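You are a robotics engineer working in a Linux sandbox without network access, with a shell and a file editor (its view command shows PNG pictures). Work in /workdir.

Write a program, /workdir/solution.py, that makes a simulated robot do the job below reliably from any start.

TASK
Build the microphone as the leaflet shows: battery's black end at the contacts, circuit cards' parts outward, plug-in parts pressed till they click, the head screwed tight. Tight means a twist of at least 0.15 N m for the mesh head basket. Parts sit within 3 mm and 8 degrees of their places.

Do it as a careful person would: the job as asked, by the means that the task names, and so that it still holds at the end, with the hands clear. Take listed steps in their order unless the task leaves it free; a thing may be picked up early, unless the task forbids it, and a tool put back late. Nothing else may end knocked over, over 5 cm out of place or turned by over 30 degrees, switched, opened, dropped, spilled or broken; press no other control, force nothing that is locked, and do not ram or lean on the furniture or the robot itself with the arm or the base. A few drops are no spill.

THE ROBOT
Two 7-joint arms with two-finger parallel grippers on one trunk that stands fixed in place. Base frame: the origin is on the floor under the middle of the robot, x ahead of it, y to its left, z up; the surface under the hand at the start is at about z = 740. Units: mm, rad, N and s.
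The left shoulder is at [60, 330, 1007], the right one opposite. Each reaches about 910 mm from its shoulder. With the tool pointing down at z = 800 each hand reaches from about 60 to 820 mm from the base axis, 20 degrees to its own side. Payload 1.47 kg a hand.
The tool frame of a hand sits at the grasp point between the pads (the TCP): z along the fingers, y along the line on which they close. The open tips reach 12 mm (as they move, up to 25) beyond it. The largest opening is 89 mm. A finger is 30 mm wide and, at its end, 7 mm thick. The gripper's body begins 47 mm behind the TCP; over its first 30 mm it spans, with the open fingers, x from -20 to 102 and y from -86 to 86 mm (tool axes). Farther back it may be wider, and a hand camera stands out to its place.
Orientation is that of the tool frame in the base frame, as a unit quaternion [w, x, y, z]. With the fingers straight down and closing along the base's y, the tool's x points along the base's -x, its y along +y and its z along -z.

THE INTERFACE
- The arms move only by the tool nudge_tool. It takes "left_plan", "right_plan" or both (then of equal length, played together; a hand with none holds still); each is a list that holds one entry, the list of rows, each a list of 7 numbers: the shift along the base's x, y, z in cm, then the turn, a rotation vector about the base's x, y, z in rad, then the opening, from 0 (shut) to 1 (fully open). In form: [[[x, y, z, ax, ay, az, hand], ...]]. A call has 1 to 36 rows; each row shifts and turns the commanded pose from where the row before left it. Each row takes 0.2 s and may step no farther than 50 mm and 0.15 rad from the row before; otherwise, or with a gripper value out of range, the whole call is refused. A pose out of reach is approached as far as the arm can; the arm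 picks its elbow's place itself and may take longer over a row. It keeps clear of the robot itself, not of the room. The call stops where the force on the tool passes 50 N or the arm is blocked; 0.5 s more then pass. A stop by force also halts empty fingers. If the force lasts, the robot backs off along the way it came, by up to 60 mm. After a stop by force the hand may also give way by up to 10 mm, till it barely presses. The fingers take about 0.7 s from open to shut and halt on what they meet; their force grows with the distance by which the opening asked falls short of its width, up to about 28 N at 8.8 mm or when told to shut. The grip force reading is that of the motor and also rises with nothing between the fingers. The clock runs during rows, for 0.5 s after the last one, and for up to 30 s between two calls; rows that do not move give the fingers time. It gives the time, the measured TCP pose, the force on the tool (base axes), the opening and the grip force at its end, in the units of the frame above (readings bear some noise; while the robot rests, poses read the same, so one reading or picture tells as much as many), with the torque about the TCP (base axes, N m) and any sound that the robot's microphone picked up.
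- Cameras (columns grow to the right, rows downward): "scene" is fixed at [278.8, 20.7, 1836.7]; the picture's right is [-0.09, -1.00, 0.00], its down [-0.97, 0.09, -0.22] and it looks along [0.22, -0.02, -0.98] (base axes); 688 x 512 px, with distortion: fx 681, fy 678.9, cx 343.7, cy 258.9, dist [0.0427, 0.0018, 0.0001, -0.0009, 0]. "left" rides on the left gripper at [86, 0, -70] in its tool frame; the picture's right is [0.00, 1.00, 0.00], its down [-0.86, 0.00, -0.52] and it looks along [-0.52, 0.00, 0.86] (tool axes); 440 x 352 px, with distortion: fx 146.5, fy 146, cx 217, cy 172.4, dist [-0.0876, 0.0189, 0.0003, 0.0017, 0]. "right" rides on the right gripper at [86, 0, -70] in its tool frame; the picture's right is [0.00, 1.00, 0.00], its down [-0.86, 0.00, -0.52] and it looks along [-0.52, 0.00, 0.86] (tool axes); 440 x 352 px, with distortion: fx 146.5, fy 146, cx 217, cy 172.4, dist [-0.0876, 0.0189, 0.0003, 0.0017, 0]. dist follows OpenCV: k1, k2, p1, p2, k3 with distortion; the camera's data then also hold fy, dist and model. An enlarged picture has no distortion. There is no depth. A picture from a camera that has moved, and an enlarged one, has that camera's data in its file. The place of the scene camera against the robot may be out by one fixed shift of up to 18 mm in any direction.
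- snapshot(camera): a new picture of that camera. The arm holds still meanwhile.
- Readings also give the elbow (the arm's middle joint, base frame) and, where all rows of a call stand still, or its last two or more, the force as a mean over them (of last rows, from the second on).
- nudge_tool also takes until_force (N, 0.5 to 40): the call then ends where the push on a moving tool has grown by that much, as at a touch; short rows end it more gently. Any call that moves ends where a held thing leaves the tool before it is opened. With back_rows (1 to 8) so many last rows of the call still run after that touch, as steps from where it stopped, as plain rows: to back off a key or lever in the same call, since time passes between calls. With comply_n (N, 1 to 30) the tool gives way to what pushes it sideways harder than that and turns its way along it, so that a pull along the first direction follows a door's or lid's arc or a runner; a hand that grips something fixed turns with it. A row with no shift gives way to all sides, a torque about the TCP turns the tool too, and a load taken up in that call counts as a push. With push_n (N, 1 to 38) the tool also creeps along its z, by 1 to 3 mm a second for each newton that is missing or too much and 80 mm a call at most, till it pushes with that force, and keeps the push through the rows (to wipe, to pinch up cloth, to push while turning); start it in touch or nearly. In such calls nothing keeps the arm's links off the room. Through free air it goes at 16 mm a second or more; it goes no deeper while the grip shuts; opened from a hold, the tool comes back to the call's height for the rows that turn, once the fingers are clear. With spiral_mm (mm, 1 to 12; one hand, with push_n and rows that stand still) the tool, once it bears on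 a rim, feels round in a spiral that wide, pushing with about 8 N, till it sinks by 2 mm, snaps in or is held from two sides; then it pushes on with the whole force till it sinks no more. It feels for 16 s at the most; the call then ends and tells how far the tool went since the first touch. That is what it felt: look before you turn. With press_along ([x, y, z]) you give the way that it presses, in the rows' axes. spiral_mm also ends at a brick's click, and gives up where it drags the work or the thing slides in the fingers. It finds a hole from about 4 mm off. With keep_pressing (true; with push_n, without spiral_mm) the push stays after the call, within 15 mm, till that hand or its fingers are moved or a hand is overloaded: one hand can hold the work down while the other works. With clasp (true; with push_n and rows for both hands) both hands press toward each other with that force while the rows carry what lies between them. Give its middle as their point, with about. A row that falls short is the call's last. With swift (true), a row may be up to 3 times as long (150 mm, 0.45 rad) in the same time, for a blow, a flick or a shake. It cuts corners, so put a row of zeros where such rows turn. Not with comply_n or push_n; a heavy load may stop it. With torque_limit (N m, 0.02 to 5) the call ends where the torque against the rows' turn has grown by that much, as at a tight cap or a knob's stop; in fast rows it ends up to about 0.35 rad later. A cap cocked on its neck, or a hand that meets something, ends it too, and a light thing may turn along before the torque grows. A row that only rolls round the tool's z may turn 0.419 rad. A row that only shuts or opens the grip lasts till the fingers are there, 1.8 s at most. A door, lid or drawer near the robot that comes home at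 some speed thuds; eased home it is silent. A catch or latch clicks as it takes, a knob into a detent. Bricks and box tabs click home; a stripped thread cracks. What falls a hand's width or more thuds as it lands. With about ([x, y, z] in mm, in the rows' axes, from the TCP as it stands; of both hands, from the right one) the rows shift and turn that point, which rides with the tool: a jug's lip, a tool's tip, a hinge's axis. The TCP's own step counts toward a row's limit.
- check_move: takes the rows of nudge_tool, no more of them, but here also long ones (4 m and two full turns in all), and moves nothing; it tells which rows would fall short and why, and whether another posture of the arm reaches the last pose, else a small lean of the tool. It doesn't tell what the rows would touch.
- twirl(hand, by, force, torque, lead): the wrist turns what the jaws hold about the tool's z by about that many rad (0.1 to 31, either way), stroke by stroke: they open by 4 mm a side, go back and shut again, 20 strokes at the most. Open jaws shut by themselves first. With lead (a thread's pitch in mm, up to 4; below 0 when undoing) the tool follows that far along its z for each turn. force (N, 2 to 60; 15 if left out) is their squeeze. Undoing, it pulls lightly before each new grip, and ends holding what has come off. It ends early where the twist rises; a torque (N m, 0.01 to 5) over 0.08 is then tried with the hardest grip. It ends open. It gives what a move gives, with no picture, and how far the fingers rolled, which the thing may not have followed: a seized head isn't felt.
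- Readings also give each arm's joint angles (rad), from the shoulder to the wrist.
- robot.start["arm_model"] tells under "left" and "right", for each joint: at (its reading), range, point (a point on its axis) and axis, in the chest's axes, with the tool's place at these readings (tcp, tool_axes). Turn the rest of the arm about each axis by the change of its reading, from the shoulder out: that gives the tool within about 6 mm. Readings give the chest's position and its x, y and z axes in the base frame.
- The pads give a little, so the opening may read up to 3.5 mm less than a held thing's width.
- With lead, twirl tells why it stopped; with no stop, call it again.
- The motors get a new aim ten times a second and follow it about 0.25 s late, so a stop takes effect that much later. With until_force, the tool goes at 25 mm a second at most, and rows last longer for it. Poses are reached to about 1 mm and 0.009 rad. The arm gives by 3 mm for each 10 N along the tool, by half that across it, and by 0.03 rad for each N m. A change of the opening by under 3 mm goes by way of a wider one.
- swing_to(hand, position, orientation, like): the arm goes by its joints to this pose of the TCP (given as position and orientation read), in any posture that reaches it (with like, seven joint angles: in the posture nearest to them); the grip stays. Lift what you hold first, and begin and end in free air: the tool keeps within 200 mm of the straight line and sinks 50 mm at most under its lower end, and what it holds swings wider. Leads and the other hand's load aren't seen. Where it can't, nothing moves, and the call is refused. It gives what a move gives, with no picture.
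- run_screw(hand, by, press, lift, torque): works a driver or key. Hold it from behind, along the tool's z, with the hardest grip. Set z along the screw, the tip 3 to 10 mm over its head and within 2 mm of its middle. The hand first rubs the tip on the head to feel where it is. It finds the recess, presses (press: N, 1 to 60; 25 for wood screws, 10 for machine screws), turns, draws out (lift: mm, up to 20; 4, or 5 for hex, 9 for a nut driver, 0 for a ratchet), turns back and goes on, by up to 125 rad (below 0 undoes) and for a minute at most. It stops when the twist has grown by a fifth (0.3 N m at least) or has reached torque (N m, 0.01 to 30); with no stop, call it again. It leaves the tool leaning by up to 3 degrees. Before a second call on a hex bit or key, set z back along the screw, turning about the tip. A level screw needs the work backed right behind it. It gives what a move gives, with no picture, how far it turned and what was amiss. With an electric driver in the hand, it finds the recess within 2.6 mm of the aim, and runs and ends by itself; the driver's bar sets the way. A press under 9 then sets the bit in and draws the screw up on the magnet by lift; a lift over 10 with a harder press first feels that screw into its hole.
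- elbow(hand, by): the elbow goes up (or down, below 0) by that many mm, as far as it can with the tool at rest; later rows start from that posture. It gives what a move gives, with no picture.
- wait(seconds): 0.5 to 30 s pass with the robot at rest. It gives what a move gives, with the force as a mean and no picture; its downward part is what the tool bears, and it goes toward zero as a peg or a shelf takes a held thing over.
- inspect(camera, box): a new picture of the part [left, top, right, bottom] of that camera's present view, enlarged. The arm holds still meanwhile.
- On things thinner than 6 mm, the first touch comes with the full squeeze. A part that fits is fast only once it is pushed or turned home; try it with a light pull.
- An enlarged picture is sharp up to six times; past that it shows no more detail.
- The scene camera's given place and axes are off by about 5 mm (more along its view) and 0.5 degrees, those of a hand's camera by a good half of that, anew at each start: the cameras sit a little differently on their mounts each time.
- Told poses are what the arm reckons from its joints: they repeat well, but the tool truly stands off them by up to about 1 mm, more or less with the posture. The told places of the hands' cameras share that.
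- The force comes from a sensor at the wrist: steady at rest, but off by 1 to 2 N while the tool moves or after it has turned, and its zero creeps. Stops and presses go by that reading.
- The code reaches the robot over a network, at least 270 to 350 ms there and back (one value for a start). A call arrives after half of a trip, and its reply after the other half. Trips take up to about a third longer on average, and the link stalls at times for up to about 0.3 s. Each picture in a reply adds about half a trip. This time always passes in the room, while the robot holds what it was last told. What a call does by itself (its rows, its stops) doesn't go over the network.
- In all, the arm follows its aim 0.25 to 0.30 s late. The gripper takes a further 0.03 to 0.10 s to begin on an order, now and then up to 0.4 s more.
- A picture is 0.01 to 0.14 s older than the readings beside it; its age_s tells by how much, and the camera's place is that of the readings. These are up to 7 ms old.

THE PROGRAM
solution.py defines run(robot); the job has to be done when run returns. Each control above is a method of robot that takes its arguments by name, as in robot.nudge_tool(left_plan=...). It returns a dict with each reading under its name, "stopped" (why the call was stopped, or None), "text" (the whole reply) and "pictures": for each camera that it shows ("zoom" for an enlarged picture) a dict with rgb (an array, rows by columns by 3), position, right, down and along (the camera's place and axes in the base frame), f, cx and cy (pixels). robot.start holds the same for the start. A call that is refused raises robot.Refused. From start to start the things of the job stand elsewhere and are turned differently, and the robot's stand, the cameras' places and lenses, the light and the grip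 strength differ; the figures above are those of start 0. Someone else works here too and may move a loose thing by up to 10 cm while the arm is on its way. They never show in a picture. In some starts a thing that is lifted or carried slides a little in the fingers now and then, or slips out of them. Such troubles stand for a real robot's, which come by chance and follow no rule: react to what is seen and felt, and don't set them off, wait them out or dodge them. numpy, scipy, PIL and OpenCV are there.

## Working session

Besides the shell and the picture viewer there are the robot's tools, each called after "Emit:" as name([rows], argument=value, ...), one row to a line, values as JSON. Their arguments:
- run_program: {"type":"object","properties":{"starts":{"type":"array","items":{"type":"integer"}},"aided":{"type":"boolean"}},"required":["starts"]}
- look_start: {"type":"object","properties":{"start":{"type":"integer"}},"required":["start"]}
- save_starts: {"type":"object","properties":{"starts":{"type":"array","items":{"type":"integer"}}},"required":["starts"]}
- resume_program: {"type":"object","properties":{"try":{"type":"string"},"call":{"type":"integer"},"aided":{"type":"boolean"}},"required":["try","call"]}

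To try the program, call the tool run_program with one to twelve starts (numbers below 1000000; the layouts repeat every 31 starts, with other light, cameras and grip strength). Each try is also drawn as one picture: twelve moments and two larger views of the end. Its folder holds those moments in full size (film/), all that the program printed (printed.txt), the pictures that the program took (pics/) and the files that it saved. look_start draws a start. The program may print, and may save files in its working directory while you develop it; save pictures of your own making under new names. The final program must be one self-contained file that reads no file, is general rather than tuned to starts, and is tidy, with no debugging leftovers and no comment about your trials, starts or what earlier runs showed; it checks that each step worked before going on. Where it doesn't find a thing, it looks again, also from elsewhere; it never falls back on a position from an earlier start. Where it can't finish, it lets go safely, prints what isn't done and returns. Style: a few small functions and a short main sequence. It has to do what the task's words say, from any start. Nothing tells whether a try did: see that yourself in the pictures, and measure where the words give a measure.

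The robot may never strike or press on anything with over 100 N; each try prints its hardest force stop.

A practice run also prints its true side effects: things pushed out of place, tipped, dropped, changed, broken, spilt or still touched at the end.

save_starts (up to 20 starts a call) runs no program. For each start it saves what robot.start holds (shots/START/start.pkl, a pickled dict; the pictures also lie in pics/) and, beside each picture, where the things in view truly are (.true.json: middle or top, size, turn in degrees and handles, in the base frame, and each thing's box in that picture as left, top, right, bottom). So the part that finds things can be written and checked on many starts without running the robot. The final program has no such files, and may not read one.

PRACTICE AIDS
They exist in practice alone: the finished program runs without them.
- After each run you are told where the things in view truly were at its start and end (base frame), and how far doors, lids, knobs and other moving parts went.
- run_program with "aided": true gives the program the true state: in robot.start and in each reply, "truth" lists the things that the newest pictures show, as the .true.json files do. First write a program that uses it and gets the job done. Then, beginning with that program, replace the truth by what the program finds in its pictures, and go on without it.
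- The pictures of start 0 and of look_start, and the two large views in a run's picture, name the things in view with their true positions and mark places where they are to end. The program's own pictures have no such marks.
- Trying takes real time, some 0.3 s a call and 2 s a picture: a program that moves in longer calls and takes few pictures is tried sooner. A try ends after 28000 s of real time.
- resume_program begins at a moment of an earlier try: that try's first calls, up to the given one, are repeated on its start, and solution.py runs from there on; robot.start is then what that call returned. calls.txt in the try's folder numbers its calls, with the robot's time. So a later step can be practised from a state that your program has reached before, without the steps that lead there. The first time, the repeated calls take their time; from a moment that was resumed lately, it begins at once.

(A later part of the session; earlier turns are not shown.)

```bash
cd /workdir; cat src/d_find.py src/c_fit.py
```

```text
# ---------------------------------------------------------------- finding things

# Brightness, redness and blueness of each paint against the mat's, and how widely they vary.
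PAINTS = {
    "mat": ((-0.1, 0, 0), (0.35, 0.025, 0.03)),
    "table": ((0.1, 0.24, -0.15), (0.35, 0.035, 0.045)),
    "wood": ((-0.2, 0.33, -0.26), (0.4, 0.05, 0.07)),
    "paper": ((0.3, 0.16, 0.03), (0.3, 0.035, 0.045)),
    "slate": ((-0.5, 0.11, 0.1), (0.25, 0.035, 0.045)),
    "grey": ((0.1, 0.11, 0.1), (0.3, 0.035, 0.045)),
    "black": ((-0.95, 0.11, 0.06), (0.45, 0.055, 0.06)),
    "steel": ((0.2, 0.13, 0.05), (0.5, 0.04, 0.07)),
    "mesh": ((-0.5, 0.1, 0.01), (0.45, 0.08, 0.07)),
    "red": ((-0.6, 0.92, 0.02), (0.45, 0.25, 0.08)),
    "yellow": ((0.1, 0.31, -0.75), (0.35, 0.08, 0.35)),
    "gold": ((0, 0.27, -0.55), (0.55, 0.12, 0.35)),
    "teal": ((-0.55, -0.4, 0.05), (0.45, 0.22, 0.08)),
    "green": ((-0.4, -0.2, -0.27), (0.35, 0.2, 0.1)),
    "blue": ((-0.5, -0.06, 0.44), (0.4, 0.1, 0.15)),
}
GLARE = np.array([(0.65, 0.13, 0.03), (0.2, 0.04, 0.06)])
GLARES = {"yellow": {0: 1, 0.5: 0.5}, "gold": {0: 1, 0.5: 0.3, 1: 0.2}, "steel": {0: 1, 1: 0.3}, "black": {0: 1, 0.3: 0.3},
          "red": {0: 1, 0.4: 0.3}, "teal": {0: 1, 0.4: 0.3}}
MIRRORS = ("steel", "gold")
LAYER = {paint: k for k, paint in enumerate(PAINTS)}
EDGE_WORTH = 5.0  # a millimetre of edge counts as much as so many square millimetres of paint
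BENCH = np.array([[-600, -270], [460, 340]])  # where parts are sought, in the mat's frame

Guess = namedtuple("Guess", "score pose quality")


def tints(rgb):
    """Brightness, redness and blueness."""
    light = np.log(rgb.astype(np.float32) + 10)
    return np.stack([light[..., 1], light[..., 0] - light[..., 1], light[..., 2] - light[..., 1]], axis=-1)


def mat_tint(view):
    """The mat's tint in an overview: it is the greenest of the large, light surfaces."""
    tint = tints(cv2.blur(view.rgb, (5, 5))[::4, ::4]).reshape(-1, 3)
    tint = tint[tint[:, 0] > np.percentile(tint[:, 0], 75) - 0.8]
    return np.median(tint[np.abs(tint[:, 1] - np.percentile(tint[:, 1], 15)) < 0.04], axis=0)


def paint_odds(tint, paint):
    """How likely a paint is to look like this, in plain light or with some glare on it."""
    odds, plain = 0, np.array(PAINTS[paint])
    for glare, chance in GLARES.get(paint, {0: 1}).items():
        mean, spread = np.float32(plain + glare * (GLARE - plain))
        odds += np.float32(chance / spread.prod()) * np.exp(-0.5 * np.sum(((tint - mean) / spread) ** 2, axis=-1))
    return odds


def weave(view, scale):
    """How much each pixel looks like fine mesh, from 0 to 1."""
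    light = np.log(view.rgb.mean(axis=2, dtype=np.float32) + 10)
    ripple = np.abs(light - cv2.GaussianBlur(light, (0, 0), 1.2 * scale))
    ripple = cv2.medianBlur(np.uint8(np.minimum(ripple * 1000, 255)), int(5 * scale) | 1).astype(np.float32)
    return np.clip(ripple / (np.median(ripple) + 3) / 2 - 1, 0, 1)


def edge_map(view, radians, scale):
    """How clear an edge with this normal lies near each pixel, from 0 to 1."""
    (x, y), c, s = view.slopes, np.float32(np.cos(radians)), np.float32(np.sin(radians))
    strength = np.maximum(norm(c * x + s * y) - norm(c * y - s * x), 0) / view.faint
    clarity = cv2.blur(strength ** 2 / (strength ** 2 + 2), (3, 3))
    return cv2.GaussianBlur(cv2.dilate(clarity, np.ones((int(scale) | 1,) * 2)), (0, 0), 0.6 * scale)


def large_patches(mask):
    """The pixels (column, row) of a mask's large patches."""
    mask = cv2.morphologyEx(mask.astype(np.uint8), cv2.MORPH_OPEN, np.ones((15, 15)))
    _, labels, stats, _ = cv2.connectedComponentsWithStats(mask)
    return np.argwhere((mask > 0) & (stats[labels, cv2.CC_STAT_AREA] > 20000))[:, ::-1]


class Sight:
    """What each pixel of a view tells, in per cent, for each paint and for edges of eight directions."""

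    def __init__(self, view, white, point, base=None):
        self.view, scale = view, view.scale(point)
        tint = tints(cv2.GaussianBlur(view.rgb, (0, 0), 1.2)) - white
        for paint in ("mat", "table", "slate"):
            mean = np.array(PAINTS[paint][0])
            alike = norm(tint[..., 1:] - mean[1:]) < 0.04
            if alike.mean() > 0.08:
                tint[..., 0] -= np.median(tint[alike, 0]) - mean[0] - 0.1
                break
        woven = weave(view, scale)
        odds = [paint_odds(tint, paint) * (0.05 + 6 * woven if paint == "mesh" else 1) + 5 for paint in PAINTS]
        ground, top = (odds[0] + odds[1] - 10) * (1 - 0.98 * woven) + 5, functools.reduce(np.maximum, odds)
        if base is not None:
            ground = np.where(view.mask(place(base, SHAPES["base"].pieces[0].corners)), odds[LAYER["slate"]], ground)
        self.bare = [(odds[k] == top) & (top > 100) for k in (0, 1)]
        self.maps = np.zeros((len(PAINTS) + 8, *top.shape), np.int8)
        for k, paint in enumerate(PAINTS):
            evidence = np.tanh(np.log(odds[k] / ground) / 3) - 0.7 * np.tanh(np.log(top / odds[k]) / 6)
            self.maps[k] = 100 * np.maximum(evidence, -0.2 if paint == "mesh" else -1)
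        for k in range(8):
            self.maps[len(PAINTS) + k] = 100 * edge_map(view, k * np.pi / 8, scale) - 35
        self.free = np.ones(top.shape, bool)
        self.free[[0, -1]] = self.free[:, [0, -1]] = False
        for shape, T in view.blockers:
            self.cover(shape.pieces, T)

    def cover(self, pieces, T):
        """Strikes out the pixels that these pieces account for."""
        for piece in pieces:
            self.free &= ~self.view.mask(place(T, piece.corners), 1.0)

    def keep_to_table(self):
        pixels = large_patches(self.bare[0] | self.bare[1])
        if len(pixels):
            self.free &= self.view.mask(self.view.on_level(cv2.convexHull(pixels.astype(np.int32))[:, 0], TABLE))

    def rate(self, shape, T, shifts=np.zeros((1, 2))):
        """How well the picture bears out a shape at T, shifted by each of these (x, y); and the best it could do."""
        view = self.view
        rows, paints, areas = shape.face(place(inverse(T), view.eye))
        areas *= np.where(np.isin(paints, MIRRORS) & (rows[:, 3:] @ T[2, :3] < 0.4), 0.3, 1)
        every = len(rows) // 400 + 1
        edge_points, _, normals, lengths = view.outline(shape, T)
        ways = np.round(np.arctan2(normals[:, 1], normals[:, 0]) * 8 / np.pi).astype(int) % 8
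        points = np.vstack([place(T, rows[::every, :3]), edge_points])
        layers = np.r_[[LAYER[paint] for paint in paints[::every]], len(PAINTS) + ways].astype(int)
        weights = np.r_[areas[::every] * every, EDGE_WORTH * lengths]
        uv = view.project(points)
        uv = uv + np.einsum("sk,knc->snc", shifts, [view.project(points + way) - uv for way in (X, Y)])
        u, v = np.clip(uv.round(), 0, np.array(self.free.shape[::-1]) - 1).astype(int).transpose(2, 0, 1)
        return (self.maps[layers, v, u] * self.free[v, u]) @ weights / 100, weights.sum()

    def seeds(self, shape, mat, count):
        """The places on the bench where this shape's paints gather."""
        view, paints = self.view, np.unique(shape.paints)
        evidence = np.maximum(self.maps[[LAYER[paint] for paint in paints]].max(axis=0), 0) * self.free / np.float32(100)
        pixels = np.stack(np.meshgrid(*[np.arange(0, size, 4) for size in self.free.shape[::-1]]), axis=-1)
        points = view.on_level(pixels, TABLE + 5 + np.median(shape.size) / 2)
        local = place(inverse(mat), points)[..., :2]
        evidence = cv2.blur(evidence, (4, 4))[::4, ::4] * np.all((local > BENCH[0]) & (local < BENCH[1]), axis=-1)
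        spread = shape.radius * view.scale(points.mean(axis=(0, 1))) / 4
        heat = cv2.GaussianBlur(evidence, (0, 0), 0.45 * spread) - 0.6 * cv2.GaussianBlur(evidence, (0, 0), 1.3 * spread)
        peaks = (heat >= cv2.dilate(heat, np.ones((int(spread) | 1,) * 2))) & (heat > 0.25 * heat.max()) & (heat > 0.02)
        return points[peaks][np.argsort(-heat[peaks])[:count]]


def settle(kind, T, floor, margin=0.0):
    """The pose in which a part at T comes to rest."""
    middle = PARTS[kind].middle * Z
    for _ in range(5):
        points = place(T, np.vstack([SHAPES[kind].points, SHAPES[kind].corners]))
        arms, heights = points - place(T, middle), points[:, 2] - floor.height(points, margin)
        low = heights < heights.min() + 0.2 * SHAPES[kind].radius
        rise, *tilt = linprog([1, 0, 0], -np.c_[np.ones(len(arms)), arms[:, 1], -arms[:, 0]][low], heights[low],
                              bounds=[(None, None), (-0.1, 0.1), (-0.1, 0.1)]).x
        T = nudged(T, np.r_[0, 0, rise, tilt, 0], middle)
    return T


@functools.cache
def rests(kind):
    """The ways in which a part can lie on a level floor, with its centre over the origin."""
    shape, turns = SHAPES[kind], PARTS[kind].turns
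    rolls = range(0, 360 // turns if turns else 1, 30 if kind == "frame" else 90)
    sides = [turn(X, 90) @ turn(Z, roll) for roll in rolls] + [turn(X, 180)] * (kind not in (*REVERSIBLE, "battery"))
    found = []
    for side in [np.eye(4)] + sides * (kind != "base"):
        T = settle(kind, side, Floor(np.eye(4)))
        if angle(T[2, :3], side[2, :3]) < 20:
            repeats = turns if side[2, 2] ** 2 > 0.5 else 1 + (kind in REVERSIBLE)
            T = shifted(T, -place(T, shape.centre) * [1, 1, 0])
            found += [turn(Z, yaw) @ T for yaw in range(0, 360 // repeats if repeats else 1, 10)]
    return found


def grid(reach, step):
    steps = np.arange(-(reach // step), reach // step + 1) * step
    return np.array(list(itertools.product(steps, steps)))


def best_shift(shape, T, sights, shifts):
    scores = sum(sight.rate(shape, T, shifts)[0] for sight in sights)
    return Guess(scores.max(), shifted(T, [*shifts[scores.argmax()], 0]), 0)


def judge(shape, T, sights, others=()):
    """A guess with its score, and that as a share of what a perfect picture would give."""
    share, length = support(shape, T, [sight.view for sight in sights], others)
    ratings = [sight.rate(shape, T) for sight in sights]
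    score = max(0, sum(scores[0] for scores, _ in ratings) + EDGE_WORTH * (share - 0.4) * length)
    return Guess(score * (0.8 if T[2, 2] < -0.5 else 1), T, score / (sum(most for _, most in ratings) + 1))


def distinct(shape, poses, shift, radians, count):
    """The first of these poses that differ from one another."""
    chosen = []
    for T in poses:
        steps = [difference(T, other, shape.centre) for other in chosen]
        if len(chosen) < count and all(norm(step[:3]) > shift or norm(step[3:]) > radians for step in steps):
            chosen.append(T)
    return chosen


def rest_fit(kind, T, views, floor, others=(), reach=4.0):
    """Fits a part that rests somewhere near T."""
    shape = SHAPES[kind]
    T = fit(shape, T, views, trust((9, 9, 3), (5, 5, 9)), others, reach)
    resting = settle(kind, T, floor, -1.0)
    step = difference(T, resting, shape.centre)
    resting = fit(shape, T, views, trust((5, 5, 0.5), (1, 1, 5)), others, 2.0, resting)
    if abs(step[2]) < 2.5 and norm(step[3:]) < 0.08:
        return resting
    propped = fit(shape, T, views, trust(3, 5), others, 2.0)
    return propped if support(shape, propped, views, others)[0] > support(shape, resting, views, others)[0] + 0.08 else resting


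def search(kind, seed, sights, floor, others=(), tries=3):
    """Poses in which a part may lie near the point seed."""
    shape, views = SHAPES[kind], [sight.view for sight in sights]
    shifts = grid(0.35 * shape.radius + 5, 1.2 * shape.step)
    rough = [best_shift(shape, shifted(T, [*seed[:2], floor.height(seed)]), sights, shifts) for T in rests(kind)]
    rough = [guess.pose for guess in sorted(rough, key=lambda guess: -guess.score) if guess.score > 0]
    return [rest_fit(kind, resting, views, floor, others, 8.0 if kind == "base" else 4.0)
            for T in distinct(shape, rough, shape.radius / 2, 0.45, tries)
            for resting in distinct(shape, [settle(kind, T, floor, margin) for margin in (-4, 4)], 2, 0.05, 2)]


def search_propped(kind, T, sights, floor, others):
    """Poses near T in which a part leans on something."""
    shape, views, shifts = SHAPES[kind], [sight.view for sight in sights], grid(15, 2.5)
    tilts = [np.r_[0, 0, 0, radians * turn(Z, yaw)[:3, 0]] for yaw in range(0, 360, 30) for radians in (0.2, 0.4, 0.6)]
    poses = [nudged(T, tilt, shape.centre) for tilt in tilts]
    poses = [shifted(T, (floor.height(place(T, shape.corners)) - place(T, shape.corners)[:, 2]).max() * Z) for T in poses]
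    rough = sorted((best_shift(shape, T, sights, shifts) for T in poses), key=lambda guess: -guess.score)
    return [fit(shape, guess.pose, views, trust(6, 8), others, 8.0) for guess in rough[:8]]


def merit(guess):
    return guess.score * guess.quality ** 0.5


def find_mat(sights):
    """The mat's pose, from overviews."""
    points = [sight.view.on_level(large_patches(sight.bare[0])[::5], TABLE + MAT[2]) for sight in sights]
    middle, size, degrees = cv2.minAreaRect(np.vstack(points)[:, :2].astype(np.float32))
    if np.abs(np.sort(size)[::-1] - MAT[:2]).max() > 60:
        raise Setback("the mat is not to be seen")
    ways = [pose((*middle, TABLE + MAT[2])) @ turn(Z, degrees + 90 * (size[0] < size[1]) + flip) for flip in (0, 180)]
    rough = max((best_shift(SHAPES["holders"], T, sights, grid(24, 3)) for T in ways), key=lambda guess: guess.score)
    return fit(MAT_WITH_HOLDERS, rough.pose, [sight.view for sight in sights], trust((9, 9, 0.1), (0.02, 0.02, 2)), reach=8.0)


def find_leaflet(sights, mat):
    guesses = [best_shift(SHAPES["leaflet"], mat @ pose((0, 260, -MAT[2])) @ turn(Z, yaw), sights, grid(170, 7))
               for yaw in range(-24, 25, 3)]
    return fit_leaflet(max(guesses, key=lambda guess: guess.score).pose, sights)


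def fit_leaflet(T, sights):
    shape, weights, views = SHAPES["leaflet"], trust((9, 9, 0.05), (0.02, 0.02, 3)), [sight.view for sight in sights]
    fits = [fit(shape, T @ pose(aside * X), views, weights, reach=8.0) for aside in range(-40, 41, 10)]
    return max(fits, key=lambda T: judge(shape, T, sights).score)


def weighed(part, guess):
    """A guess that counts for more where the part was last seen, and for less where it was sought in vain."""
    centre, odds = place(guess.pose, part.shape.centre), 0.7 if guess.pose[2, 2] < -0.5 else 1.0
    odds *= 0.3 ** sum(norm(centre - old) < 15 for old in part.not_at)
    odds *= 1.4 if part.pose is not None and norm(centre - part.centre) < 8 else 1.0
    return guess._replace(score=odds * merit(guess))


def lead(shape, guesses):
    """By how much the first guess beats the best one in another place."""
    centres = [place(guess.pose, shape.centre) for guess in guesses]
    rivals = [guess.score for guess, centre in zip(guesses, centres) if norm(centre - centres[0]) > shape.radius]
    return guesses[0].score - max(rivals, default=0) if guesses else -np.inf


def find_parts(parts, sights, floor):
    """Gives each part the pose in which it shows in the overviews, or none; the least doubtful goes first."""
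    tried = {(part, sight): ([], []) for part in parts for sight in sights}
    for (part, sight), (_, poses) in tried.items():
        if part.pose is not None:
            poses.append(fit(part.shape, part.pose, [sight.view], trust((2, 2, 0.5), 1), reach=2.0))

    def ranked(part):
        guesses = []
        for sight in sights:
            seeds, poses = tried[part, sight]
            for seed in sight.seeds(part.shape, floor.mat, 4):
                if all(norm(seed - old) > 8 for old in seeds):
                    seeds.append(seed)
                    poses += search(part.kind, seed, [sight], floor)
            judged = [weighed(part, judge(part.shape, T, [sight])) for T in poses]
            guesses += [guess for guess in judged if guess.quality > 0.08]
            poses[:] = [guess.pose for guess in judged if guess.quality > 0.08]
        return sorted(guesses, key=lambda guess: -guess.score)

    left = list(parts)
    while left:
        part, guesses = max([(part, ranked(part)) for part in left], key=lambda pair: lead(pair[0].shape, pair[1]))
        left.remove(part)
        _, part.pose, part.quality = guesses[0] if guesses else Guess(0, None, 0)
        part.examined = False
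        for sight in sights if guesses else ():
            sight.cover(part.shape.pieces, part.pose)
# ---------------------------------------------------------------- fitting shapes to pictures

SIZE_WEIGHT = 1 / 0.2 ** 2  # rounded edges make a shape look smaller or larger by about 0.2 mm


class View:
    """A picture without distortion, and the pose of the camera that took it."""

    def __init__(self, rgb, camera, f, centre, tool, opening):
        self.rgb, self.camera, self.f, self.centre = rgb, camera, f, np.asarray(centre, float)
        self.tool, self.opening = tool, opening
        self.blockers = [(hand_shape(round(opening)), tool)]
        smooth = cv2.GaussianBlur(rgb.astype(np.float32), (0, 0), 1.0)
        vivid = 2 * smooth - smooth.mean(axis=2, keepdims=True)
        self.slopes = [cv2.Sobel(vivid, cv2.CV_32F, *d, ksize=1) / 2 for d in ((1, 0), (0, 1))]
        grain = np.percentile(norm(self.slopes[0][::3, ::3]), 30)
        self.faint = 0.5 + 1.5 * float(grain) + 0.012 * norm(cv2.blur(smooth, (7, 7)))

    @property
    def eye(self):
        return self.camera[:3, 3]

    def unblocked(self, count):
        """The same view with only so many of its blockers: the hand is the first, its load the second."""
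        view = copy.copy(self)
        view.blockers = self.blockers[:count]
        return view

    def project(self, points):
        local = place(inverse(self.camera), points)
        return self.centre + self.f * local[..., :2] / np.maximum(local[..., 2:], 1.0)

    def scale(self, point):
        """Pixels per mm at this point."""
        return self.f / np.maximum((point - self.eye) @ self.camera[:3, 2], 30.0)

    def on_level(self, pixels, z):
        """The points at height z that show at these pixels."""
        flat = (np.asarray(pixels, float) - self.centre) / self.f
        ways = np.concatenate([flat, np.ones_like(flat[..., :1])], axis=-1) @ self.camera[:3, :3].T
        return self.eye + ways * ((z - self.eye[2]) / ways[..., 2])[..., None]

    def mask(self, corners, margin=0.0):
        """The pixels that a convex body with these corners covers, widened by margin mm."""
        canvas = np.zeros(self.rgb.shape[:2], np.uint8)
        corners = corners[(corners - self.eye) @ self.camera[:3, 2] > 5]
        if len(corners):
            outline = cv2.convexHull(self.project(corners).round().astype(np.int32))
            cv2.fillConvexPoly(canvas, outline, 1)
            cv2.polylines(canvas, [outline], True, 1, int(2 * margin * min(self.scale(corners.mean(axis=0)), 10)) + 1)
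        return canvas > 0

    def shows(self, points, others=()):
        """Which points lie in the picture, hidden neither by the hand nor by the others (shape, pose)."""
        uv = self.project(points)
        seen = np.all((uv > 2) & (uv < np.array(self.rgb.shape[1::-1]) - 3), axis=1)
        for shape, T in [*self.blockers, *others]:
            centre = place(T, shape.centre)
            near = seen & (norm(np.cross(centre - points, unit(self.eye - points))) < shape.radius)
            if near.any():
                seen[near] = ~shape.hides(place(inverse(T), points[near]), place(inverse(T), self.eye))
        return seen

    def outline(self, shape, T, others=()):
        """The edge points of a shape that show: places, pixels, normals in the picture and lengths in mm."""
        rows = shape.outline(place(inverse(T), self.eye))
        rows = rows[self.shows(place(T, rows[:, :3]), others)]
        points = place(T, rows[:, :3])
        uv = self.project(points)
        along = (self.project(place(T, rows[:, :3] + 0.1 * rows[:, 3:6])) - uv) / 0.1
        lengths = rows[:, 12] * norm(along) / self.scale(points)
        return points, uv, unit(along)[:, ::-1] * [1, -1], lengths

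    def edges_near(self, uv, normals, reach):
        """For each pixel the offsets of the four clearest edges along its normal, and their clarity (0 to 1)."""
        steps = np.arange(-reach - 1, reach + 2)
        along = normals[:, ::-1] * [-1, 1]
        slope_x = slope_y = 0
        for aside in (-1.5, 0, 1.5):
            grid = ((uv + aside * along)[:, None] + steps[:, None] * normals[:, None]).astype(np.float32)
            slope_x = slope_x + cv2.remap(self.slopes[0], grid, None, cv2.INTER_LINEAR) / 3
            slope_y = slope_y + cv2.remap(self.slopes[1], grid, None, cv2.INTER_LINEAR) / 3
        across = norm(slope_x * normals[:, :1, None] + slope_y * normals[:, 1:, None])
        askew = norm(slope_x * along[:, :1, None] + slope_y * along[:, 1:, None])
        before, here, after = across[:, :-2], across[:, 1:-1], across[:, 2:]
        strength = np.maximum(here - askew[:, 1:-1], 0) * ((here >= before) & (here > after))
        strength /= cv2.remap(self.faint, grid, None, cv2.INTER_NEAREST, borderMode=cv2.BORDER_REPLICATE)[:, 1:-1]
        offsets = steps[1:-1] + np.clip((before - after) / np.minimum(2 * (before + after - 2 * here), -1e-6), -1, 1)
        best = np.argsort(-strength, axis=1)[:, :4]
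        strength = np.take_along_axis(strength, best, 1)
        return np.take_along_axis(offsets, best, 1), strength ** 2 / (strength ** 2 + 1)


def trust(shift, tilt, axes=np.eye(3), pivot=(0, 0, 0)):
    """Weights for a pose known to so many mm along, and degrees about, axes through pivot (from the centre)."""
    weights, lever = np.zeros((6, 6)), np.eye(6)
    lever[:3, 3:] = np.cross(np.eye(3), pivot).T
    weights[:3, :3] = axes @ np.diag(np.ones(3) / np.square(shift)) @ axes.T
    weights[3:, 3:] = axes @ np.diag(np.ones(3) / np.square(np.radians(tilt))) @ axes.T
    return lever.T @ weights @ lever


def match_edges(view, shape, T, others, reach):
    """Edges within reach (mm) of a shape's outline: offsets in mm, clarities, lengths, and how the
    outline shifts with a step of the shape, with its size and with a step of the camera in the tool's axes."""
    points, uv, normals, lengths = view.outline(shape, T, others)
    if not len(points):
        return np.zeros((0, 4)), np.zeros((0, 4)), lengths, np.zeros((0, 13))
    centre, R, tool_axes = place(T, shape.centre), view.camera[:3, :3], view.tool[:3, :3]
    scale = np.median(view.scale(points))
    offsets, clarity = view.edges_near(uv, normals, int(max(3, reach * scale)))
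    flat = (uv - view.centre) / view.f
    way = np.c_[normals, -np.sum(normals * flat, axis=1)] @ R.T
    way *= (view.f / scale / ((points - view.eye) @ R[:, 2]))[:, None]
    slopes = np.c_[way, np.cross(points - centre, way), np.sum((points - centre) * way, axis=1) / shape.radius,
                   -way @ tool_axes, -np.cross(points - view.eye, way) @ tool_axes]
    return offsets / scale, clarity, lengths, slopes


def solve_step(matches, spreads, weights, pull):
    """The step that brings the outlines onto their edges, against a prior that pulls toward a step."""
    offsets, clarity, lengths, slopes = (np.concatenate(part) for part in zip(*matches))
    slopes, step = slopes[:, :len(pull)], np.zeros(len(pull))
    for spread in spreads:
        belief = clarity * np.exp(-0.5 * ((offsets - (slopes @ step)[:, None]) / spread) ** 2)
        belief *= (0.1 * lengths / (belief.sum(axis=1) + 0.15))[:, None] / max(spread, 0.3) ** 2
        step = np.linalg.solve(slopes.T @ (belief.sum(axis=1)[:, None] * slopes) + weights,
                               slopes.T @ (belief * offsets).sum(axis=1) + weights @ pull)
    return step


def edge_stages(views, point, reach):
    """Pairs of search reach and spreads, from coarse to as fine as the pictures allow."""
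    finest = max(0.22, 0.7 / max(view.scale(point) for view in views))
    widths = [w for w in (8.0, 4.0, 2.0, 1.0) if 2.5 * finest < w <= max(reach, 1.0)]
    return [(w * 1.5, np.geomspace(w / 2, w / 4, 6)) for w in widths] + [(4 * finest, [finest] * 6)]


def fit(shape, T, views, weights, others=(), reach=4.0, anchor=None):
    """The pose near T in which the shape's outline lies on the edges of the views."""
    anchor = T if anchor is None else anchor
    for width, spreads in edge_stages(views, place(T, shape.centre), reach):
        matches = [match_edges(view, shape, T, others, width) for view in views]
        pull = np.r_[difference(T, anchor, shape.centre), 0]
        T = nudged(T, solve_step(matches, spreads, block_diag(weights, SIZE_WEIGHT), pull)[:6], shape.centre)
    return T


def support(shape, T, views, others=()):
    """The share of the outline that lies on edges, and the length of the outline that shows."""
    found = total = 0.0
    for view in views:
        spread = max(0.35, 0.8 / view.scale(place(T, shape.centre)))
        offsets, clarity, lengths, _ = match_edges(view, shape, T, others, 2.5 * spread)
        found += lengths @ (clarity * np.exp(-0.5 * (offsets / spread) ** 2)).max(axis=1, initial=0)
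        total += lengths.sum()
    return found / max(total, 1.0), total


def fit_mount(shape, T, views, fingers):
    """The shape's pose, and the step (in the tool's axes) that corrects the camera that took all these views.

    The fingers are seen too, and the arm's told pose may be off a little in each view.
    """
    anchor, given, count = T, [view.camera for view in views], len(views)
    steps = np.zeros((count + 1, 6))
    weights = block_diag(trust(20, (0.4, 0.4, 5)), SIZE_WEIGHT, trust(3, 0.35), *[trust(0.5, 0.05)] * count)
    coarse, fine = edge_stages(views, T[:3, 3], 8.0), edge_stages(views, T[:3, 3], 2.0)
    for stage, (width, spreads) in enumerate(coarse + fine):
        matches = []
        for k, view in enumerate(views):
            *found, slopes = match_edges(view, shape, T, (), width)
            matches.append((*found, np.c_[slopes, np.kron(np.eye(count)[k], slopes[:, 7:])]))
            if stage >= len(coarse):
                bare = view.unblocked(0)
                bare.camera = remounted(given[k], view.tool, steps[0])
                *found, slopes = match_edges(bare, fingers, view.tool, (), width)
                matches.append((*found, np.c_[slopes * (np.arange(13) > 6), np.zeros((len(slopes), 6 * count))]))
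        step = solve_step(matches, spreads, weights, np.r_[difference(T, anchor, shape.centre), 0, -steps.ravel()])
        T, steps = nudged(T, step[:6], shape.centre), steps + step[7:].reshape(-1, 6)
        for view, camera, own in zip(views, given, steps[1:]):
            view.camera = remounted(camera, view.tool, steps[0] + own)
    return T, steps[0]


def remounted(camera, tool, step):
    return tool @ nudged(inverse(tool) @ camera, step)
```

```bash
cd /workdir; cat src/b_shapes.py src/g_plan.py
```

```text
# ---------------------------------------------------------------- the kit

def rounded(width, depth, radius, z0, z1):
    return np.vstack([lathe((2 * radius, z0), (2 * radius, z1), x=a * (width / 2 - radius), y=b * (depth / 2 - radius),
                            sides=16) for a in (-1, 1) for b in (-1, 1)])


def softened(size, centre, radius):
    """Corners of a box with rounded edges."""
    cuts = {*itertools.permutations((0, 0.8, 0.8)), *itertools.permutations((0.23, 0.23, 0.8))}
    return np.vstack([box(2, 2, -1, 1) * (np.divide(size, 2) - np.multiply(radius, cut)) for cut in cuts]) + centre


CELL = softened((26.4, 44, 16.9), (0, -2.3, 8.45), 2.2)
TABLE = 740.0
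TOP = 24.0  # height of the desk base's top face
MAT = np.array([845.0, 325.5, 9.0])
MAT_RIM = 2.3  # how far the board under the mat stands out

SHAPES = {
    "base": Shape(
        Piece("slate", rounded(199.3, 169.3, 18, 1, TOP)),
        Piece("steel", drum(25.9, TOP, TOP + 14, y=40), box(16.7, 8.6, TOP, TOP + 14, y=40)),
        Piece("steel", box(23.6, 16.7, TOP, TOP + 14, y=-45), box(12.8, 6.7, TOP, TOP + 14, y=-45)),
        Piece("grey", np.vstack([box(8, 8, TOP, TOP + 6.5, 66, 5), box(5.4, 5.4, TOP, TOP + 9, 66, 5)])),
        Piece("steel", lathe((5.9, TOP), (5.9, TOP + 12), (3.7, TOP + 15), x=66, y=-48, sides=16)),
        Piece("steel", lathe((11.6, TOP), (11.6, TOP + 1.8), x=66, y=-48, sides=6)),
        Piece("slate", box(33.4, 16.4, TOP, TOP + 12, -66, -4.65), box(27.6, 13.5, TOP, TOP + 12, -66, -6.1)),
        Piece("slate", box(33.4, 16.4, TOP, TOP + 12, -66, -45.35), box(27.6, 13.5, TOP, TOP + 12, -66, -43.9))),
    "battery": Shape(
        Piece("yellow", np.minimum(CELL, (np.inf, 9.3, np.inf))),
        Piece("black", np.maximum(CELL, (-np.inf, 9.3, -np.inf))),
        Piece("steel", wheel(7.8, 19.7, 24.2, 8.3, -6.4)),
        Piece("steel", wheel(6.2, 19.7, 24.2, 8.3, 6.4))),
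    "rubber ring": Shape(Piece("red", drum(43.3, 0, 13), *bore(27, 0, 13, 1.5, 1.5))),
    "mute cap": Shape(Piece("red", box(17.5, 17.5, 0, 7.2), box(8.5, 8.5, 0, 7.2)), Piece("red", box(17.5, 17.5, 7.2, 14.7))),
    "gain knob": Shape(Piece("steel", lathe((25.3, 0), (25.3, 12), (24.2, 16.6), (22.5, 17.7)), drum(7.5, 0, 12))),
    "battery cover": Shape(Piece("grey", box(40.6, 63.6, 0, 19), box(35, 58.2, 0, 19)),
                           Piece("grey", box(40.4, 63.4, 19, 21.3))),
    "frame": Shape(
        Piece("steel", box(16, 8, 0, 12, tip=2)),
        Piece("steel", lathe((36, 12), (46.8, 24.2), (48, 32.2))),
        Piece("steel", lathe((41.2, 32.2), (41.2, 36.6), (37, 38.3))),
        *[Piece("gold", box(7.1, 15.9, 38.3, 104, x=14.7 * side), box(3, 2.7, 38.3, 104, 12.65 * side, 4.2),
                box(3, 2.7, 38.3, 104, 12.65 * side, -4.2)) for side in (-1, 1)],
        *[Piece("steel", lathe((3.5, 104), (3.5, 110), (1.6, 112), x=16.45 * side, sides=12)) for side in (-1, 1)]),
    "card": Shape(
        Piece("green", box(27.7, 1.9, 0, 62)),
        Piece("blue", drum(5.4, 20, 32, 5.7, -3.8)),
        Piece("red", box(9, 4.9, 20, 31, -3.1, -3.4)),
        Piece("black", box(14, 2, 37, 43, y=-1.95))),
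    "tube": Shape(Piece("teal", drum(47.9, 0, 72), *bore(42, 0, 72, 1.2, 1.2))),
    "deck": Shape(
        Piece("steel", drum(51.7, 0, 4), drum(4.3, 0, 4, 16.45), drum(4.3, 0, 4, -16.45)),
        Piece("steel", drum(43.1, 4, 18.8), drum(39, 4, 18.8)),
        Piece("steel", box(18.5, 13.7, 4, 13), box(10.7, 6.7, 4, 13))),
    "saddle": Shape(
        Piece("black", box(10, 6, 0, 8, tip=1.8)),
        Piece("black", box(17.7, 12.9, 8, 24.9), box(8.7, 4.7, 17, 24.9))),
    "capsule": Shape(
        Piece("gold", box(8, 4, 0, 6.9, tip=1.3)),
        Piece("gold", box(13.8, 8.9, 6.9, 11.5)),
        Piece("steel", wheel(29.7, -4.5, 4.5, 25.1)),
        Piece("gold", wheel(22.9, -4.7, 4.7, 25.1))),
    "brass ring": Shape(Piece("gold", drum(51.5, 0, 7.9), *bore(44.6, 0, 7.9, 1.2, 1.2))),
    "basket": Shape(
        Piece("steel", drum(51.4, 0, 11.9), *bore(44.8, 0, 11.9, 1.4)),
        Piece("mesh", drum(50.2, 11.9, 56.8), drum(44.8, 11.9, 56.8)),
        Piece("steel", lathe((50.2, 56.8), (49, 60.5), (46.3, 64), (39.4, 68), (28, 71), (10, 72.7)))),
    "pop filter": Shape(
        Piece("black", box(12, 6, 0, 12, tip=1.8)),
        Piece("black", box(19.2, 13.4, 12, 44)),
        Piece("black", drum(7.5, 44, 109)),
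        Piece("black", wheel(89.7, -4.9, 4.9, 153), wheel(77.4, -4.9, -1, 153), wheel(77.4, 1, 4.9, 153))),
    "mat": Shape(Piece("mat", box(*MAT[:2], -1, 0))),
    "holders": Shape(
        *[Piece("wood", box(41.8, 16, 0, 13.7, x, 105), box(29, 3, 0, 13.7, x, 105)) for x in (-260, -335)],
        Piece("wood", box(40, 40, 0, 13.7, -175, 100), box(17, 9, 0, 13.7, -175, 100)),
        Piece("wood", box(25.6, 21.6, 0, 9, -375, 0), box(11, 7, 0, 9, -375, 0)),
        Piece("wood", box(25.6, 21.6, 0, 8.6, -330, -90), box(9, 5, 0, 8.6, -330, -90)),
        Piece("wood", drum(50, 0, 12, 185, 5)), Piece("wood", drum(40, 12, 18.5, 185, 5)),
        Piece("wood", box(40, 34, 0, 13.7, 320, 65), box(13, 7, 0, 13.7, 320, 65))),
    "leaflet": Shape(Piece("paper", place(turn(X, -20), box(420, 3, 0, 297))), Piece("paper", box(420, 190, 0, 1, y=100))),
}
MAT_WITH_HOLDERS = Shape(*SHAPES["mat"].pieces, *SHAPES["holders"].pieces)


class Setback(Exception):
    """A step did not work out."""


class Thing:
    def __init__(self, kind, T=None):
        self.kind, self.shape, self.pose = kind, SHAPES[kind], T
        self.quality, self.examined = 0.0, False
        self.lost_at, self.not_at, self.leads = None, [], []

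    @property
    def centre(self):
        return place(self.pose, self.shape.centre)

    @property
    def corners(self):
        return place(self.pose, self.shape.corners)


class Floor:
    """What things rest on: the table and the mat and, if its pose is given, the desk base and the holders."""

    def __init__(self, mat, base=None):
        self.mat, self.slabs = mat, [(mat, MAT + 2 * MAT_RIM)]
        blocks = [(mat, piece) for piece in SHAPES["holders"].pieces] + [(base, SHAPES["base"].pieces[0])]
        for T, piece in blocks if base is not None else ():
            size = np.ptp(piece.corners, axis=0)
            self.slabs.append((T @ pose(piece.centre + size[2] / 2 * Z), size))

    def height(self, points, margin=0.0):
        """The height under these points, with all slabs widened by margin."""
        z = self.mat[2, 3] - MAT[2]
        for T, size in self.slabs:
            x, y, above = np.moveaxis(place(inverse(T), points), -1, 0)
            z = np.where((np.abs(x) < size[0] / 2 + margin) & (np.abs(y) < size[1] / 2 + margin), points[..., 2] - above, z)
        return z


# A pinch: a frame in the part whose x is the closing line, the width there, and the patch that the
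# pads may hold (from, to along the frame's y; from, to along its z).
Pinch = namedtuple("Pinch", "frame width across heights")
# A part: how many turns about its axis look alike (0 if round), its weight in N, the height of its
# centre of mass, and its pinches.
Part = namedtuple("Part", "turns weight middle pinches")
FRONT, SIDE = np.eye(4), turn(Z, 90)


def all_round(width, heights, step):
    return [Pinch(turn(Z, degrees), width, (0, 0), heights) for degrees in range(0, 180, step)]


def endwise(length, across, along):
    return Pinch(pose(length / 2 * Z) @ turn(Y, 90), length, across, along)


PARTS = {
    "base": Part(1, 8.0, 12, []),
    "battery": Part(1, 0.5, 8, [Pinch(FRONT, 26.4, (-23, 19), (1, 15.5)), Pinch(SIDE, 48.7, (-9, 9), (5, 12)),
                                endwise(16.6, (-23, 19), (-12, 12))]),
    "rubber ring": Part(0, 0.15, 6.5, [Pinch(FRONT, 43.7, (0, 0), (0, 13))]),
    "mute cap": Part(4, 0.05, 8, [Pinch(FRONT, 17.8, (-8, 8), (0, 14.5)), endwise(14.8, (-8, 8), (-8, 8))]),
    "gain knob": Part(0, 0.2, 9, [Pinch(FRONT, 25.3, (0, 0), (0, 12))]),
    "battery cover": Part(2, 0.2, 14, [Pinch(FRONT, 40.6, (-31, 31), (0, 21)), Pinch(SIDE, 63.6, (-20, 20), (0, 21))]),
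    "frame": Part(2, 1.2, 38, [Pinch(SIDE, 16, (-18, 18), (40, 104)), Pinch(FRONT, 36.5, (-8, 8), (40, 104)),
                               *all_round(48, (24.2, 32.2), 20)]),
    "card": Part(1, 0.1, 30, [Pinch(SIDE, 2, (-14, 14), (50, 62)), Pinch(FRONT, 27.8, (-1, 1), (14, 62)),
                              Pinch(pose(0.4 * X), 16.1, (-5, -2), (20, 31))]),
    "tube": Part(0, 1.0, 36, [Pinch(FRONT, 48, (0, 0), (0, 72))]),
    "deck": Part(2, 0.6, 6, [*all_round(43, (5, 18.5), 15), *all_round(51.8, (0, 4), 45)]),
    "saddle": Part(2, 0.05, 15, [Pinch(SIDE, 13, (-8.5, 8.5), (8, 25)), Pinch(FRONT, 17.8, (-6, 6), (8, 25)),
                                 endwise(25, (-3, 3), (-4, 4))]),
    "capsule": Part(2, 0.2, 23, [Pinch(SIDE, 9.8, (-10, 10), (16, 36)), endwise(40, (-2, 2), (-2, 2)),
                                 *[Pinch(pose(25.1 * Z) @ turn(Y, a), 29.9, (-4.5, 4.5), (0, 0)) for a in (0, 20, 40)]]),
    "brass ring": Part(0, 0.4, 4, [Pinch(FRONT, 51.6, (0, 0), (0, 8))]),
    "basket": Part(0, 0.6, 36, [Pinch(FRONT, 50.8, (0, 0), (13, 58))]),
    "pop filter": Part(2, 0.4, 115, [Pinch(SIDE, 10, (-10, 10), (190, 197)), Pinch(SIDE, 14, (-9, 9), (12, 44)),
                                     Pinch(FRONT, 20, (-6, 6), (12, 44)), *all_round(7.6, (46, 106), 20)]),
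}
REVERSIBLE = ("rubber ring", "tube", "brass ring")

# Where parts stand in their holders, on the mat.
HELD = [("card", pose((-260, 105.3, 0)) @ turn(X, 2)), ("card", pose((-335, 105.3, 0)) @ turn(X, 2)),
        ("brass ring", pose((185, 5, 12))), ("pop filter", pose((320, 65, 2)))]

# A step of the leaflet: the part, its place on the base, how far above that it first touches, how
# far above it the fingers may let go (the least first), and whether it clicks.
Step = namedtuple("Step", "kind seat entry drops clicks")

STEPS = [
    Step("battery", pose((-66, -25.3, TOP)), 12, (6, 8), False),
    Step("rubber ring", pose((0, 40, TOP)), 14, (0,), False),
    Step("mute cap", pose((66, 5, TOP + 2)), 7, (0,), True),
    Step("gain knob", pose((66, -48, TOP + 3)), 12, (0,), True),
    Step("battery cover", pose((-66, -25, TOP)), 12, (0,), True),
    Step("frame", pose((0, 40, 26)), 12, (0,), True),
    Step("card", pose((0, 35.8, 64.3)), 66, (22, 34, 46), False),
    Step("card", pose((0, 44.2, 64.3)) @ turn(Z, 180), 66, (22, 34, 46), False),
    Step("tube", pose((0, 40, 58.2)), 76, (0,), False),
    Step("deck", pose((0, 40, 130)), 8, (0,), True),
    Step("saddle", pose((0, 40, 136)), 8, (0,), True),
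    Step("capsule", pose((0, 40, 154)), 7, (0,), True),
    Step("brass ring", pose((0, 40, 134)), 15, (2,), False),
    Step("basket", pose((0, 40, 142)), 7, (7,), False),
    Step("pop filter", pose((0, -45, 26)), 12, (0,), True),
]


# ---------------------------------------------------------------- choosing a grip

# Grips that differ only in where the pads lie: the tool's poses in the part's frame, how poorly
# each holds, and the part's width there.
Grips = namedtuple("Grips", "poses costs width")
# A place for the tool, with the arm's joints and the fingers' opening there.
Stand = namedtuple("Stand", "pose joints opening")
Plan = namedtuple("Plan", "cost hand grip width stand")


def likenesses(kind):
    """The turns that leave a part as it is."""
    count = PARTS[kind].turns or 24
    turns = [turn(Z, 360 * k / count) for k in range(count)]
    if kind in REVERSIBLE:
        turns += [T @ pose(2 * SHAPES[kind].centre) @ turn(X, 180) for T in turns]
    return np.array(turns)


def nearest_likeness(kind, T, reference):
    """The pose that looks like T and is turned least from reference."""
    options = T @ likenesses(kind)
    T = options[np.einsum("nij,ij->n", options[:, :3, :3], reference[:3, :3]).argmax()]
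    return T if PARTS[kind].turns else T @ turn(Z, heading(T[:3, :3].T @ reference[:3, 0]))


def pad_cost(patch, forward, aside, end, weight, middle):
    """How poorly a pad holds this patch when it points forward and its end lies there; the weight acts at middle."""
    inward = np.c_[(end - patch) @ forward, 16 - np.abs((patch - end) @ aside), 36 - (end - patch) @ forward].min(axis=1)
    held = patch[inward > 0]
    if len(held) < 2 or inward.max() < 2.9:
        return np.inf
    spread = np.sqrt(held.var(axis=0).sum()) + 1
    lever = norm(held.mean(axis=0) - middle)
    off_middle = (held.mean(axis=0) - end) @ aside
    return (2.5 / spread) ** 2 + (5.5 / inward.max()) ** 2 + weight * lever / spread / 5 + (off_middle / 12) ** 2


@functools.cache
def grips(kind):
    """The ways to hold a part, by pinch and lean of the tool."""
    part, tree, found = PARTS[kind], cKDTree(SHAPES[kind].points), []
    for pinch, lean in itertools.product(part.pinches, range(-165, 181, 15)):
        patch = np.array(list(itertools.product(*[np.linspace(a, b, int((b - a) / 1.5) + 1) for a, b in pinch[2:]])))
        forward, aside = turn(X, lean)[1:3, 1:3] @ [0, -1], turn(X, lean)[1:3, 1]
        spheres, span = hand_balls(pinch.width + 0.8), max(8, np.ptp(patch @ aside) / 2 - 6)
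        ends = [((patch @ forward).min() + depth) * forward + ((patch @ aside).mean() + offset) * aside
                for depth in (3, 4, 5, 6, 7.5, 9, 12, 16, 22, 30, 38, 46) for offset in np.linspace(-span, span, 5)]
        middle = place(inverse(pinch.frame), part.middle * Z)[1:]
        costs = np.array([pad_cost(patch, forward, aside, end, part.weight, middle) for end in ends])
        spots = np.array([pinch.frame @ pose((0, *(end - tip(pinch.width) * forward))) for end in ends])[costs < 8]
        for side in (1, -1) if part.turns == 1 else (1,):
            poses = spots @ (turn(X, lean) @ turn(Z, 90 * side) @ DOWN)
            gaps = tree.query(carried(poses, spheres)[..., :3], distance_upper_bound=50)[0] - spheres[:, 3]
            fine = (gaps.min(axis=1) > -0.2) & (gaps[:, -len(BODY_BALLS):].min(axis=1) > 6)
            if fine.any():
                from_foot = (norm(place_all(poses, tip(pinch.width) * Z)) / 105) ** 3
                found.append(Grips(poses[fine], (costs[costs < 8] + from_foot + 0.25 * slopes(poses) ** 2)[fine], pinch.width))
    return found


def corner_grips():
    """Grips on a card's faces that leave the other corner of its top free."""
    poses = [turn(Z, flip) @ pose((4.5, 0, 53 + lean / 8)) @ turn(Y, lean) @ pose((16, 0, tip(2))) @ turn(Z, roll) @ DOWN
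             for flip, lean, roll in itertools.product((0, 180), (0, 20, 40, 60, 75), (0, 180))]
    return [Grips(T[None], np.ones(1), 2) for T in poses]


def slopes(poses):
    """How far the tool leans from straight down, in rad."""
    return np.arccos(np.clip(-poses[:, 2, 2], -1, 1))


def room_costs(space, poses, width, opening, slack=0.0):
    """How cramped a hand is at each of these poses, shut and open, and on its way back from there."""
    fingers = carried(poses, np.vstack([finger_balls(width), finger_balls(opening)]))
    body = carried(poses, BODY_BALLS)
    costs, low = np.full(len(poses), np.inf), space.above(fingers)
    clear = (low > 0.3 - slack) & (space.above(body) > 8 - 2 * slack)
    if clear.any():
        back = np.c_[-poses[clear, :3, 2], np.zeros(clear.sum())][:, None]
        near = np.minimum(space.beside(fingers[clear], 6), space.beside(fingers[clear, 1::2] + 25 * back, 6))
        wide = np.min([space.beside(body[clear] + way, 20) for way in (0, 50 * back, 100 * back, [0, 0, 45, 0])], axis=0)
        cost = 2 * (1 - near / 6) ** 2 + 2 * (1 - wide / 20) ** 2 + 2 * np.clip(1 - low[clear] / 3, 0, 1) ** 2
        costs[clear] = np.where((near > 0.3 - slack) & (wide > 5 - 2 * slack), cost, np.inf)
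    return costs


def reach_costs(hand, space, poses, lift, back=0.0):
    """How strained the arm is at each of these poses and when raised and drawn back from there; and its joints."""
    costs, joints = np.full(len(poses), np.inf), np.zeros((len(poses), 7))
    tried = np.flatnonzero((norm(place_all(poses, -150 * Z) - hand.arm.shoulder) < 800) & (slopes(poses) < 1.85))
    tried = tried[space.gap(carried(poses[tried] @ pose(-15 * Z), BODY_BALLS[::3]), 1) > -10]
    if len(tried):
        joints[tried], ok = hand.arm.solve(poses[tried])
        tried = tried[ok]
    if len(tried):
        raised, ok = hand.arm.solve(pose(lift * Z) @ poses[tried] @ pose(-back * Z), joints[tried])
        links = hand.arm.link_balls(hand.arm.forward(joints[tried])[1])
        gap = np.minimum(space.gap(links), norm(links[..., :3] - hand.other.arm.shoulder).min(axis=1) - 250)
        strain = hand.arm.strain(joints[tried]) + hand.arm.strain(raised) / 2
        across = (np.maximum(-hand.side * poses[tried, 1, 3], 0) / 350) ** 2
        costs[tried] = np.where(ok & (gap > 5), strain + across + 1 - gap / 25 + 0.4 * slopes(poses[tried]) ** 2, np.inf)
    for T in hand.failed_at:
        costs += 3 * ((norm(poses[:, :3, 3] - T[:3, 3]) < 60) & (np.einsum("nij,ij->n", poses[:, :3, :3], T[:3, :3]) > 2.8))
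    return costs, joints


def place_all(poses, point):
    return poses[:, :3, :3] @ point + poses[:, :3, 3]


class Site:
    """Where a hand is to take or put a part: the poses that the part may have there, and the room round it."""

    def __init__(self, space, poses, lift, back, openings, costs=0.0):
        self.space, self.poses, self.retreat, self.openings = space, np.asarray(poses), (lift, back), openings
        self.costs, self.slack = costs, 0.0

    def reach(self, hand, families):
        """For each family of grips (row) and pose of the part (column) the cost of reaching there."""
        middles = np.array([family.poses[family.costs.argmin()] for family in families])
        costs, _ = reach_costs(hand, self.space, (self.poses[None] @ middles[:, None]).reshape(-1, 4, 4), *self.retreat)
        return costs.reshape(len(families), -1) + self.costs

    def room(self, family, reach):
        """For each grip of a family the least cost here, and the tool's pose and the opening for it."""
        order = np.argsort(reach)[:np.isfinite(reach).sum()]
        openings = [min(family.width + extra, WIDE) for extra in self.openings]
        for columns in np.array_split(order, -(-len(order) // 8))[:12]:
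            poses = self.poses[columns][None] @ family.poses[:, None]
            costs = np.stack([room_costs(self.space, poses.reshape(-1, 4, 4), family.width, opening, self.slack)
                              .reshape(poses.shape[:2]) + reach[columns] + 0.7 * k for k, opening in enumerate(openings)], axis=2)
            if np.isfinite(costs).any():
                break
        column, opening = np.unravel_index(costs.reshape(len(poses), -1).argmin(axis=1), costs.shape[1:])
        return costs.min(axis=(1, 2)), poses[np.arange(len(poses)), column], np.array(openings)[opening]

    def stand(self, hand, T, opening):
        reach, joints = reach_costs(hand, self.space, T[None], *self.retreat)
        return Stand(T, joints[0], opening) if np.isfinite(reach[0]) else None


def reachable(hand, families, sites):
    """The families with which this hand reaches all sites, each with its costs of reaching them."""
    entries = [(family,) for family in families]
    for site in sites:
        rows = site.reach(hand, [entry[0] for entry in entries]) if entries else []
        entries = [(*entry, row) for entry, row in zip(entries, rows) if np.isfinite(row).any()]
    return entries


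def best_plan(hands, families, *sites):
    """The hand and grip that serve these sites best, with its stand at the first; None if there is none."""
    ranked = [(family.costs.min() + sum(row.min() for row in rows), hand, family, rows)
              for hand in hands for family, *rows in reachable(hand, families, sites)]
    best, enough = None, np.inf
    for bound, hand, family, rows in sorted(ranked, key=lambda entry: entry[0]):
        if bound >= enough:
            break
        totals, rooms = family.costs, []
        for site, row in zip(sites, rows):
            if np.isfinite(totals).any():
                rooms.append(site.room(family, row))
                totals = totals + rooms[-1][0]
        for k in np.argsort(totals)[:3]:
            if totals[k] < (best.cost if best else np.inf):
                stands = [site.stand(hand, poses[k], openings[k]) for site, (_, poses, openings) in zip(sites, rooms)]
                if all(stands):
                    best = Plan(totals[k], hand, family.poses[k], family.width, stands[0])
                    enough = bound + 0.4 * (best.cost - bound) - 0.1
    return best


def onward_costs(hands, families, here, there):
    """For each pose of the site here, about what it costs to bring the part from it to the site there."""
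    best = np.full(len(here.poses), np.inf)
    for hand in hands:
        for family, second, first in reachable(hand, families, (there, here)):
            costs, columns = family.costs + there.room(family, second)[0], np.flatnonzero(np.isfinite(first))
            poses = (here.poses[columns][None] @ family.poses[np.isfinite(costs), None]).reshape(-1, 4, 4)
            low = here.space.above(carried(poses, hand_balls(family.width))).reshape(-1, len(columns))
            costs = np.where(low > 0.5, costs[np.isfinite(costs), None] + 2 * np.clip(1 - low / 3, 0, 1) ** 2, np.inf)
            best[columns] = np.minimum(best[columns], first[columns] + costs.min(axis=0, initial=np.inf))
    return best


def all_plans(hand, families, site):
    """The best plan of each family with which this hand serves a site."""
    return list(filter(None, [best_plan([hand], [family], site) for family, _ in reachable(hand, families, [site])]))


def meeting(space, *plans):
    """The easiest place in the air for two hands to hold one part: its cost, and the plans with their stands there."""
    poses = np.array([pose((x, y, 970)) @ turn(Z, yaw)
                      for x, y, yaw in itertools.product((420, 520), (-70, 70), range(0, 360, 15))])
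    costs, joints = zip(*[reach_costs(plan.hand, space, poses @ plan.grip, 0, 70) for plan in plans])
    links = [plan.hand.arm.link_balls(plan.hand.arm.forward(q)[1]) for plan, q in zip(plans, joints)]
    bodies = [carried(poses @ plan.grip, BODY_BALLS) for plan in plans]
    gaps = np.min([(norm(a[:, :, None, :3] - b[:, None, :, :3]) - a[:, :, None, 3] - b[:, None, :, 3]).min(axis=(1, 2))
                   for a, b in (links, (links[0], bodies[1]), (links[1], bodies[0]))], axis=0)
    costs = np.where(gaps > 40, sum(costs) + 60 / gaps, np.inf)
    k = costs.argmin()
    return costs[k], [plan._replace(stand=Stand(poses[k] @ plan.grip, q[k], plan.width + 10)) for plan, q in zip(plans, joints)]


def best_pass(space, givings, takings):
    """The best way to pass a part between two such plans: the first with its whole cost, and both as they meet."""
    pairs = []
    for giving in givings:
        beside = Space(place(giving.grip, cloud(hand_balls(giving.width + 4))), Floor(pose(-1000 * Z)))
        pairs += [(giving.cost + taking.cost + room_costs(beside, taking.grip[None], taking.width, taking.width + 10, -3.5)[0],
                   giving, taking) for taking in takings]
    options = []
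    for cost, giving, taking in sorted(pairs, key=lambda pair: pair[0])[:8]:
        extra, met = meeting(space, giving, taking)
        options += [(giving._replace(cost=cost + extra), met)] * bool(np.isfinite(cost + extra))
    return min(options, key=lambda option: option[0].cost, default=(None, None))


def wobble(kind, T):
    """How easily a part that rests at T, on a floor at height 0, tips over."""
    corners = place(T, SHAPES[kind].corners)
    _, footprint, _ = cv2.minAreaRect(corners[corners[:, 2] < 1.5, :2].astype(np.float32))
    return (place(T, PARTS[kind].middle * Z)[2] / (min(footprint) + 1)) ** 2
```

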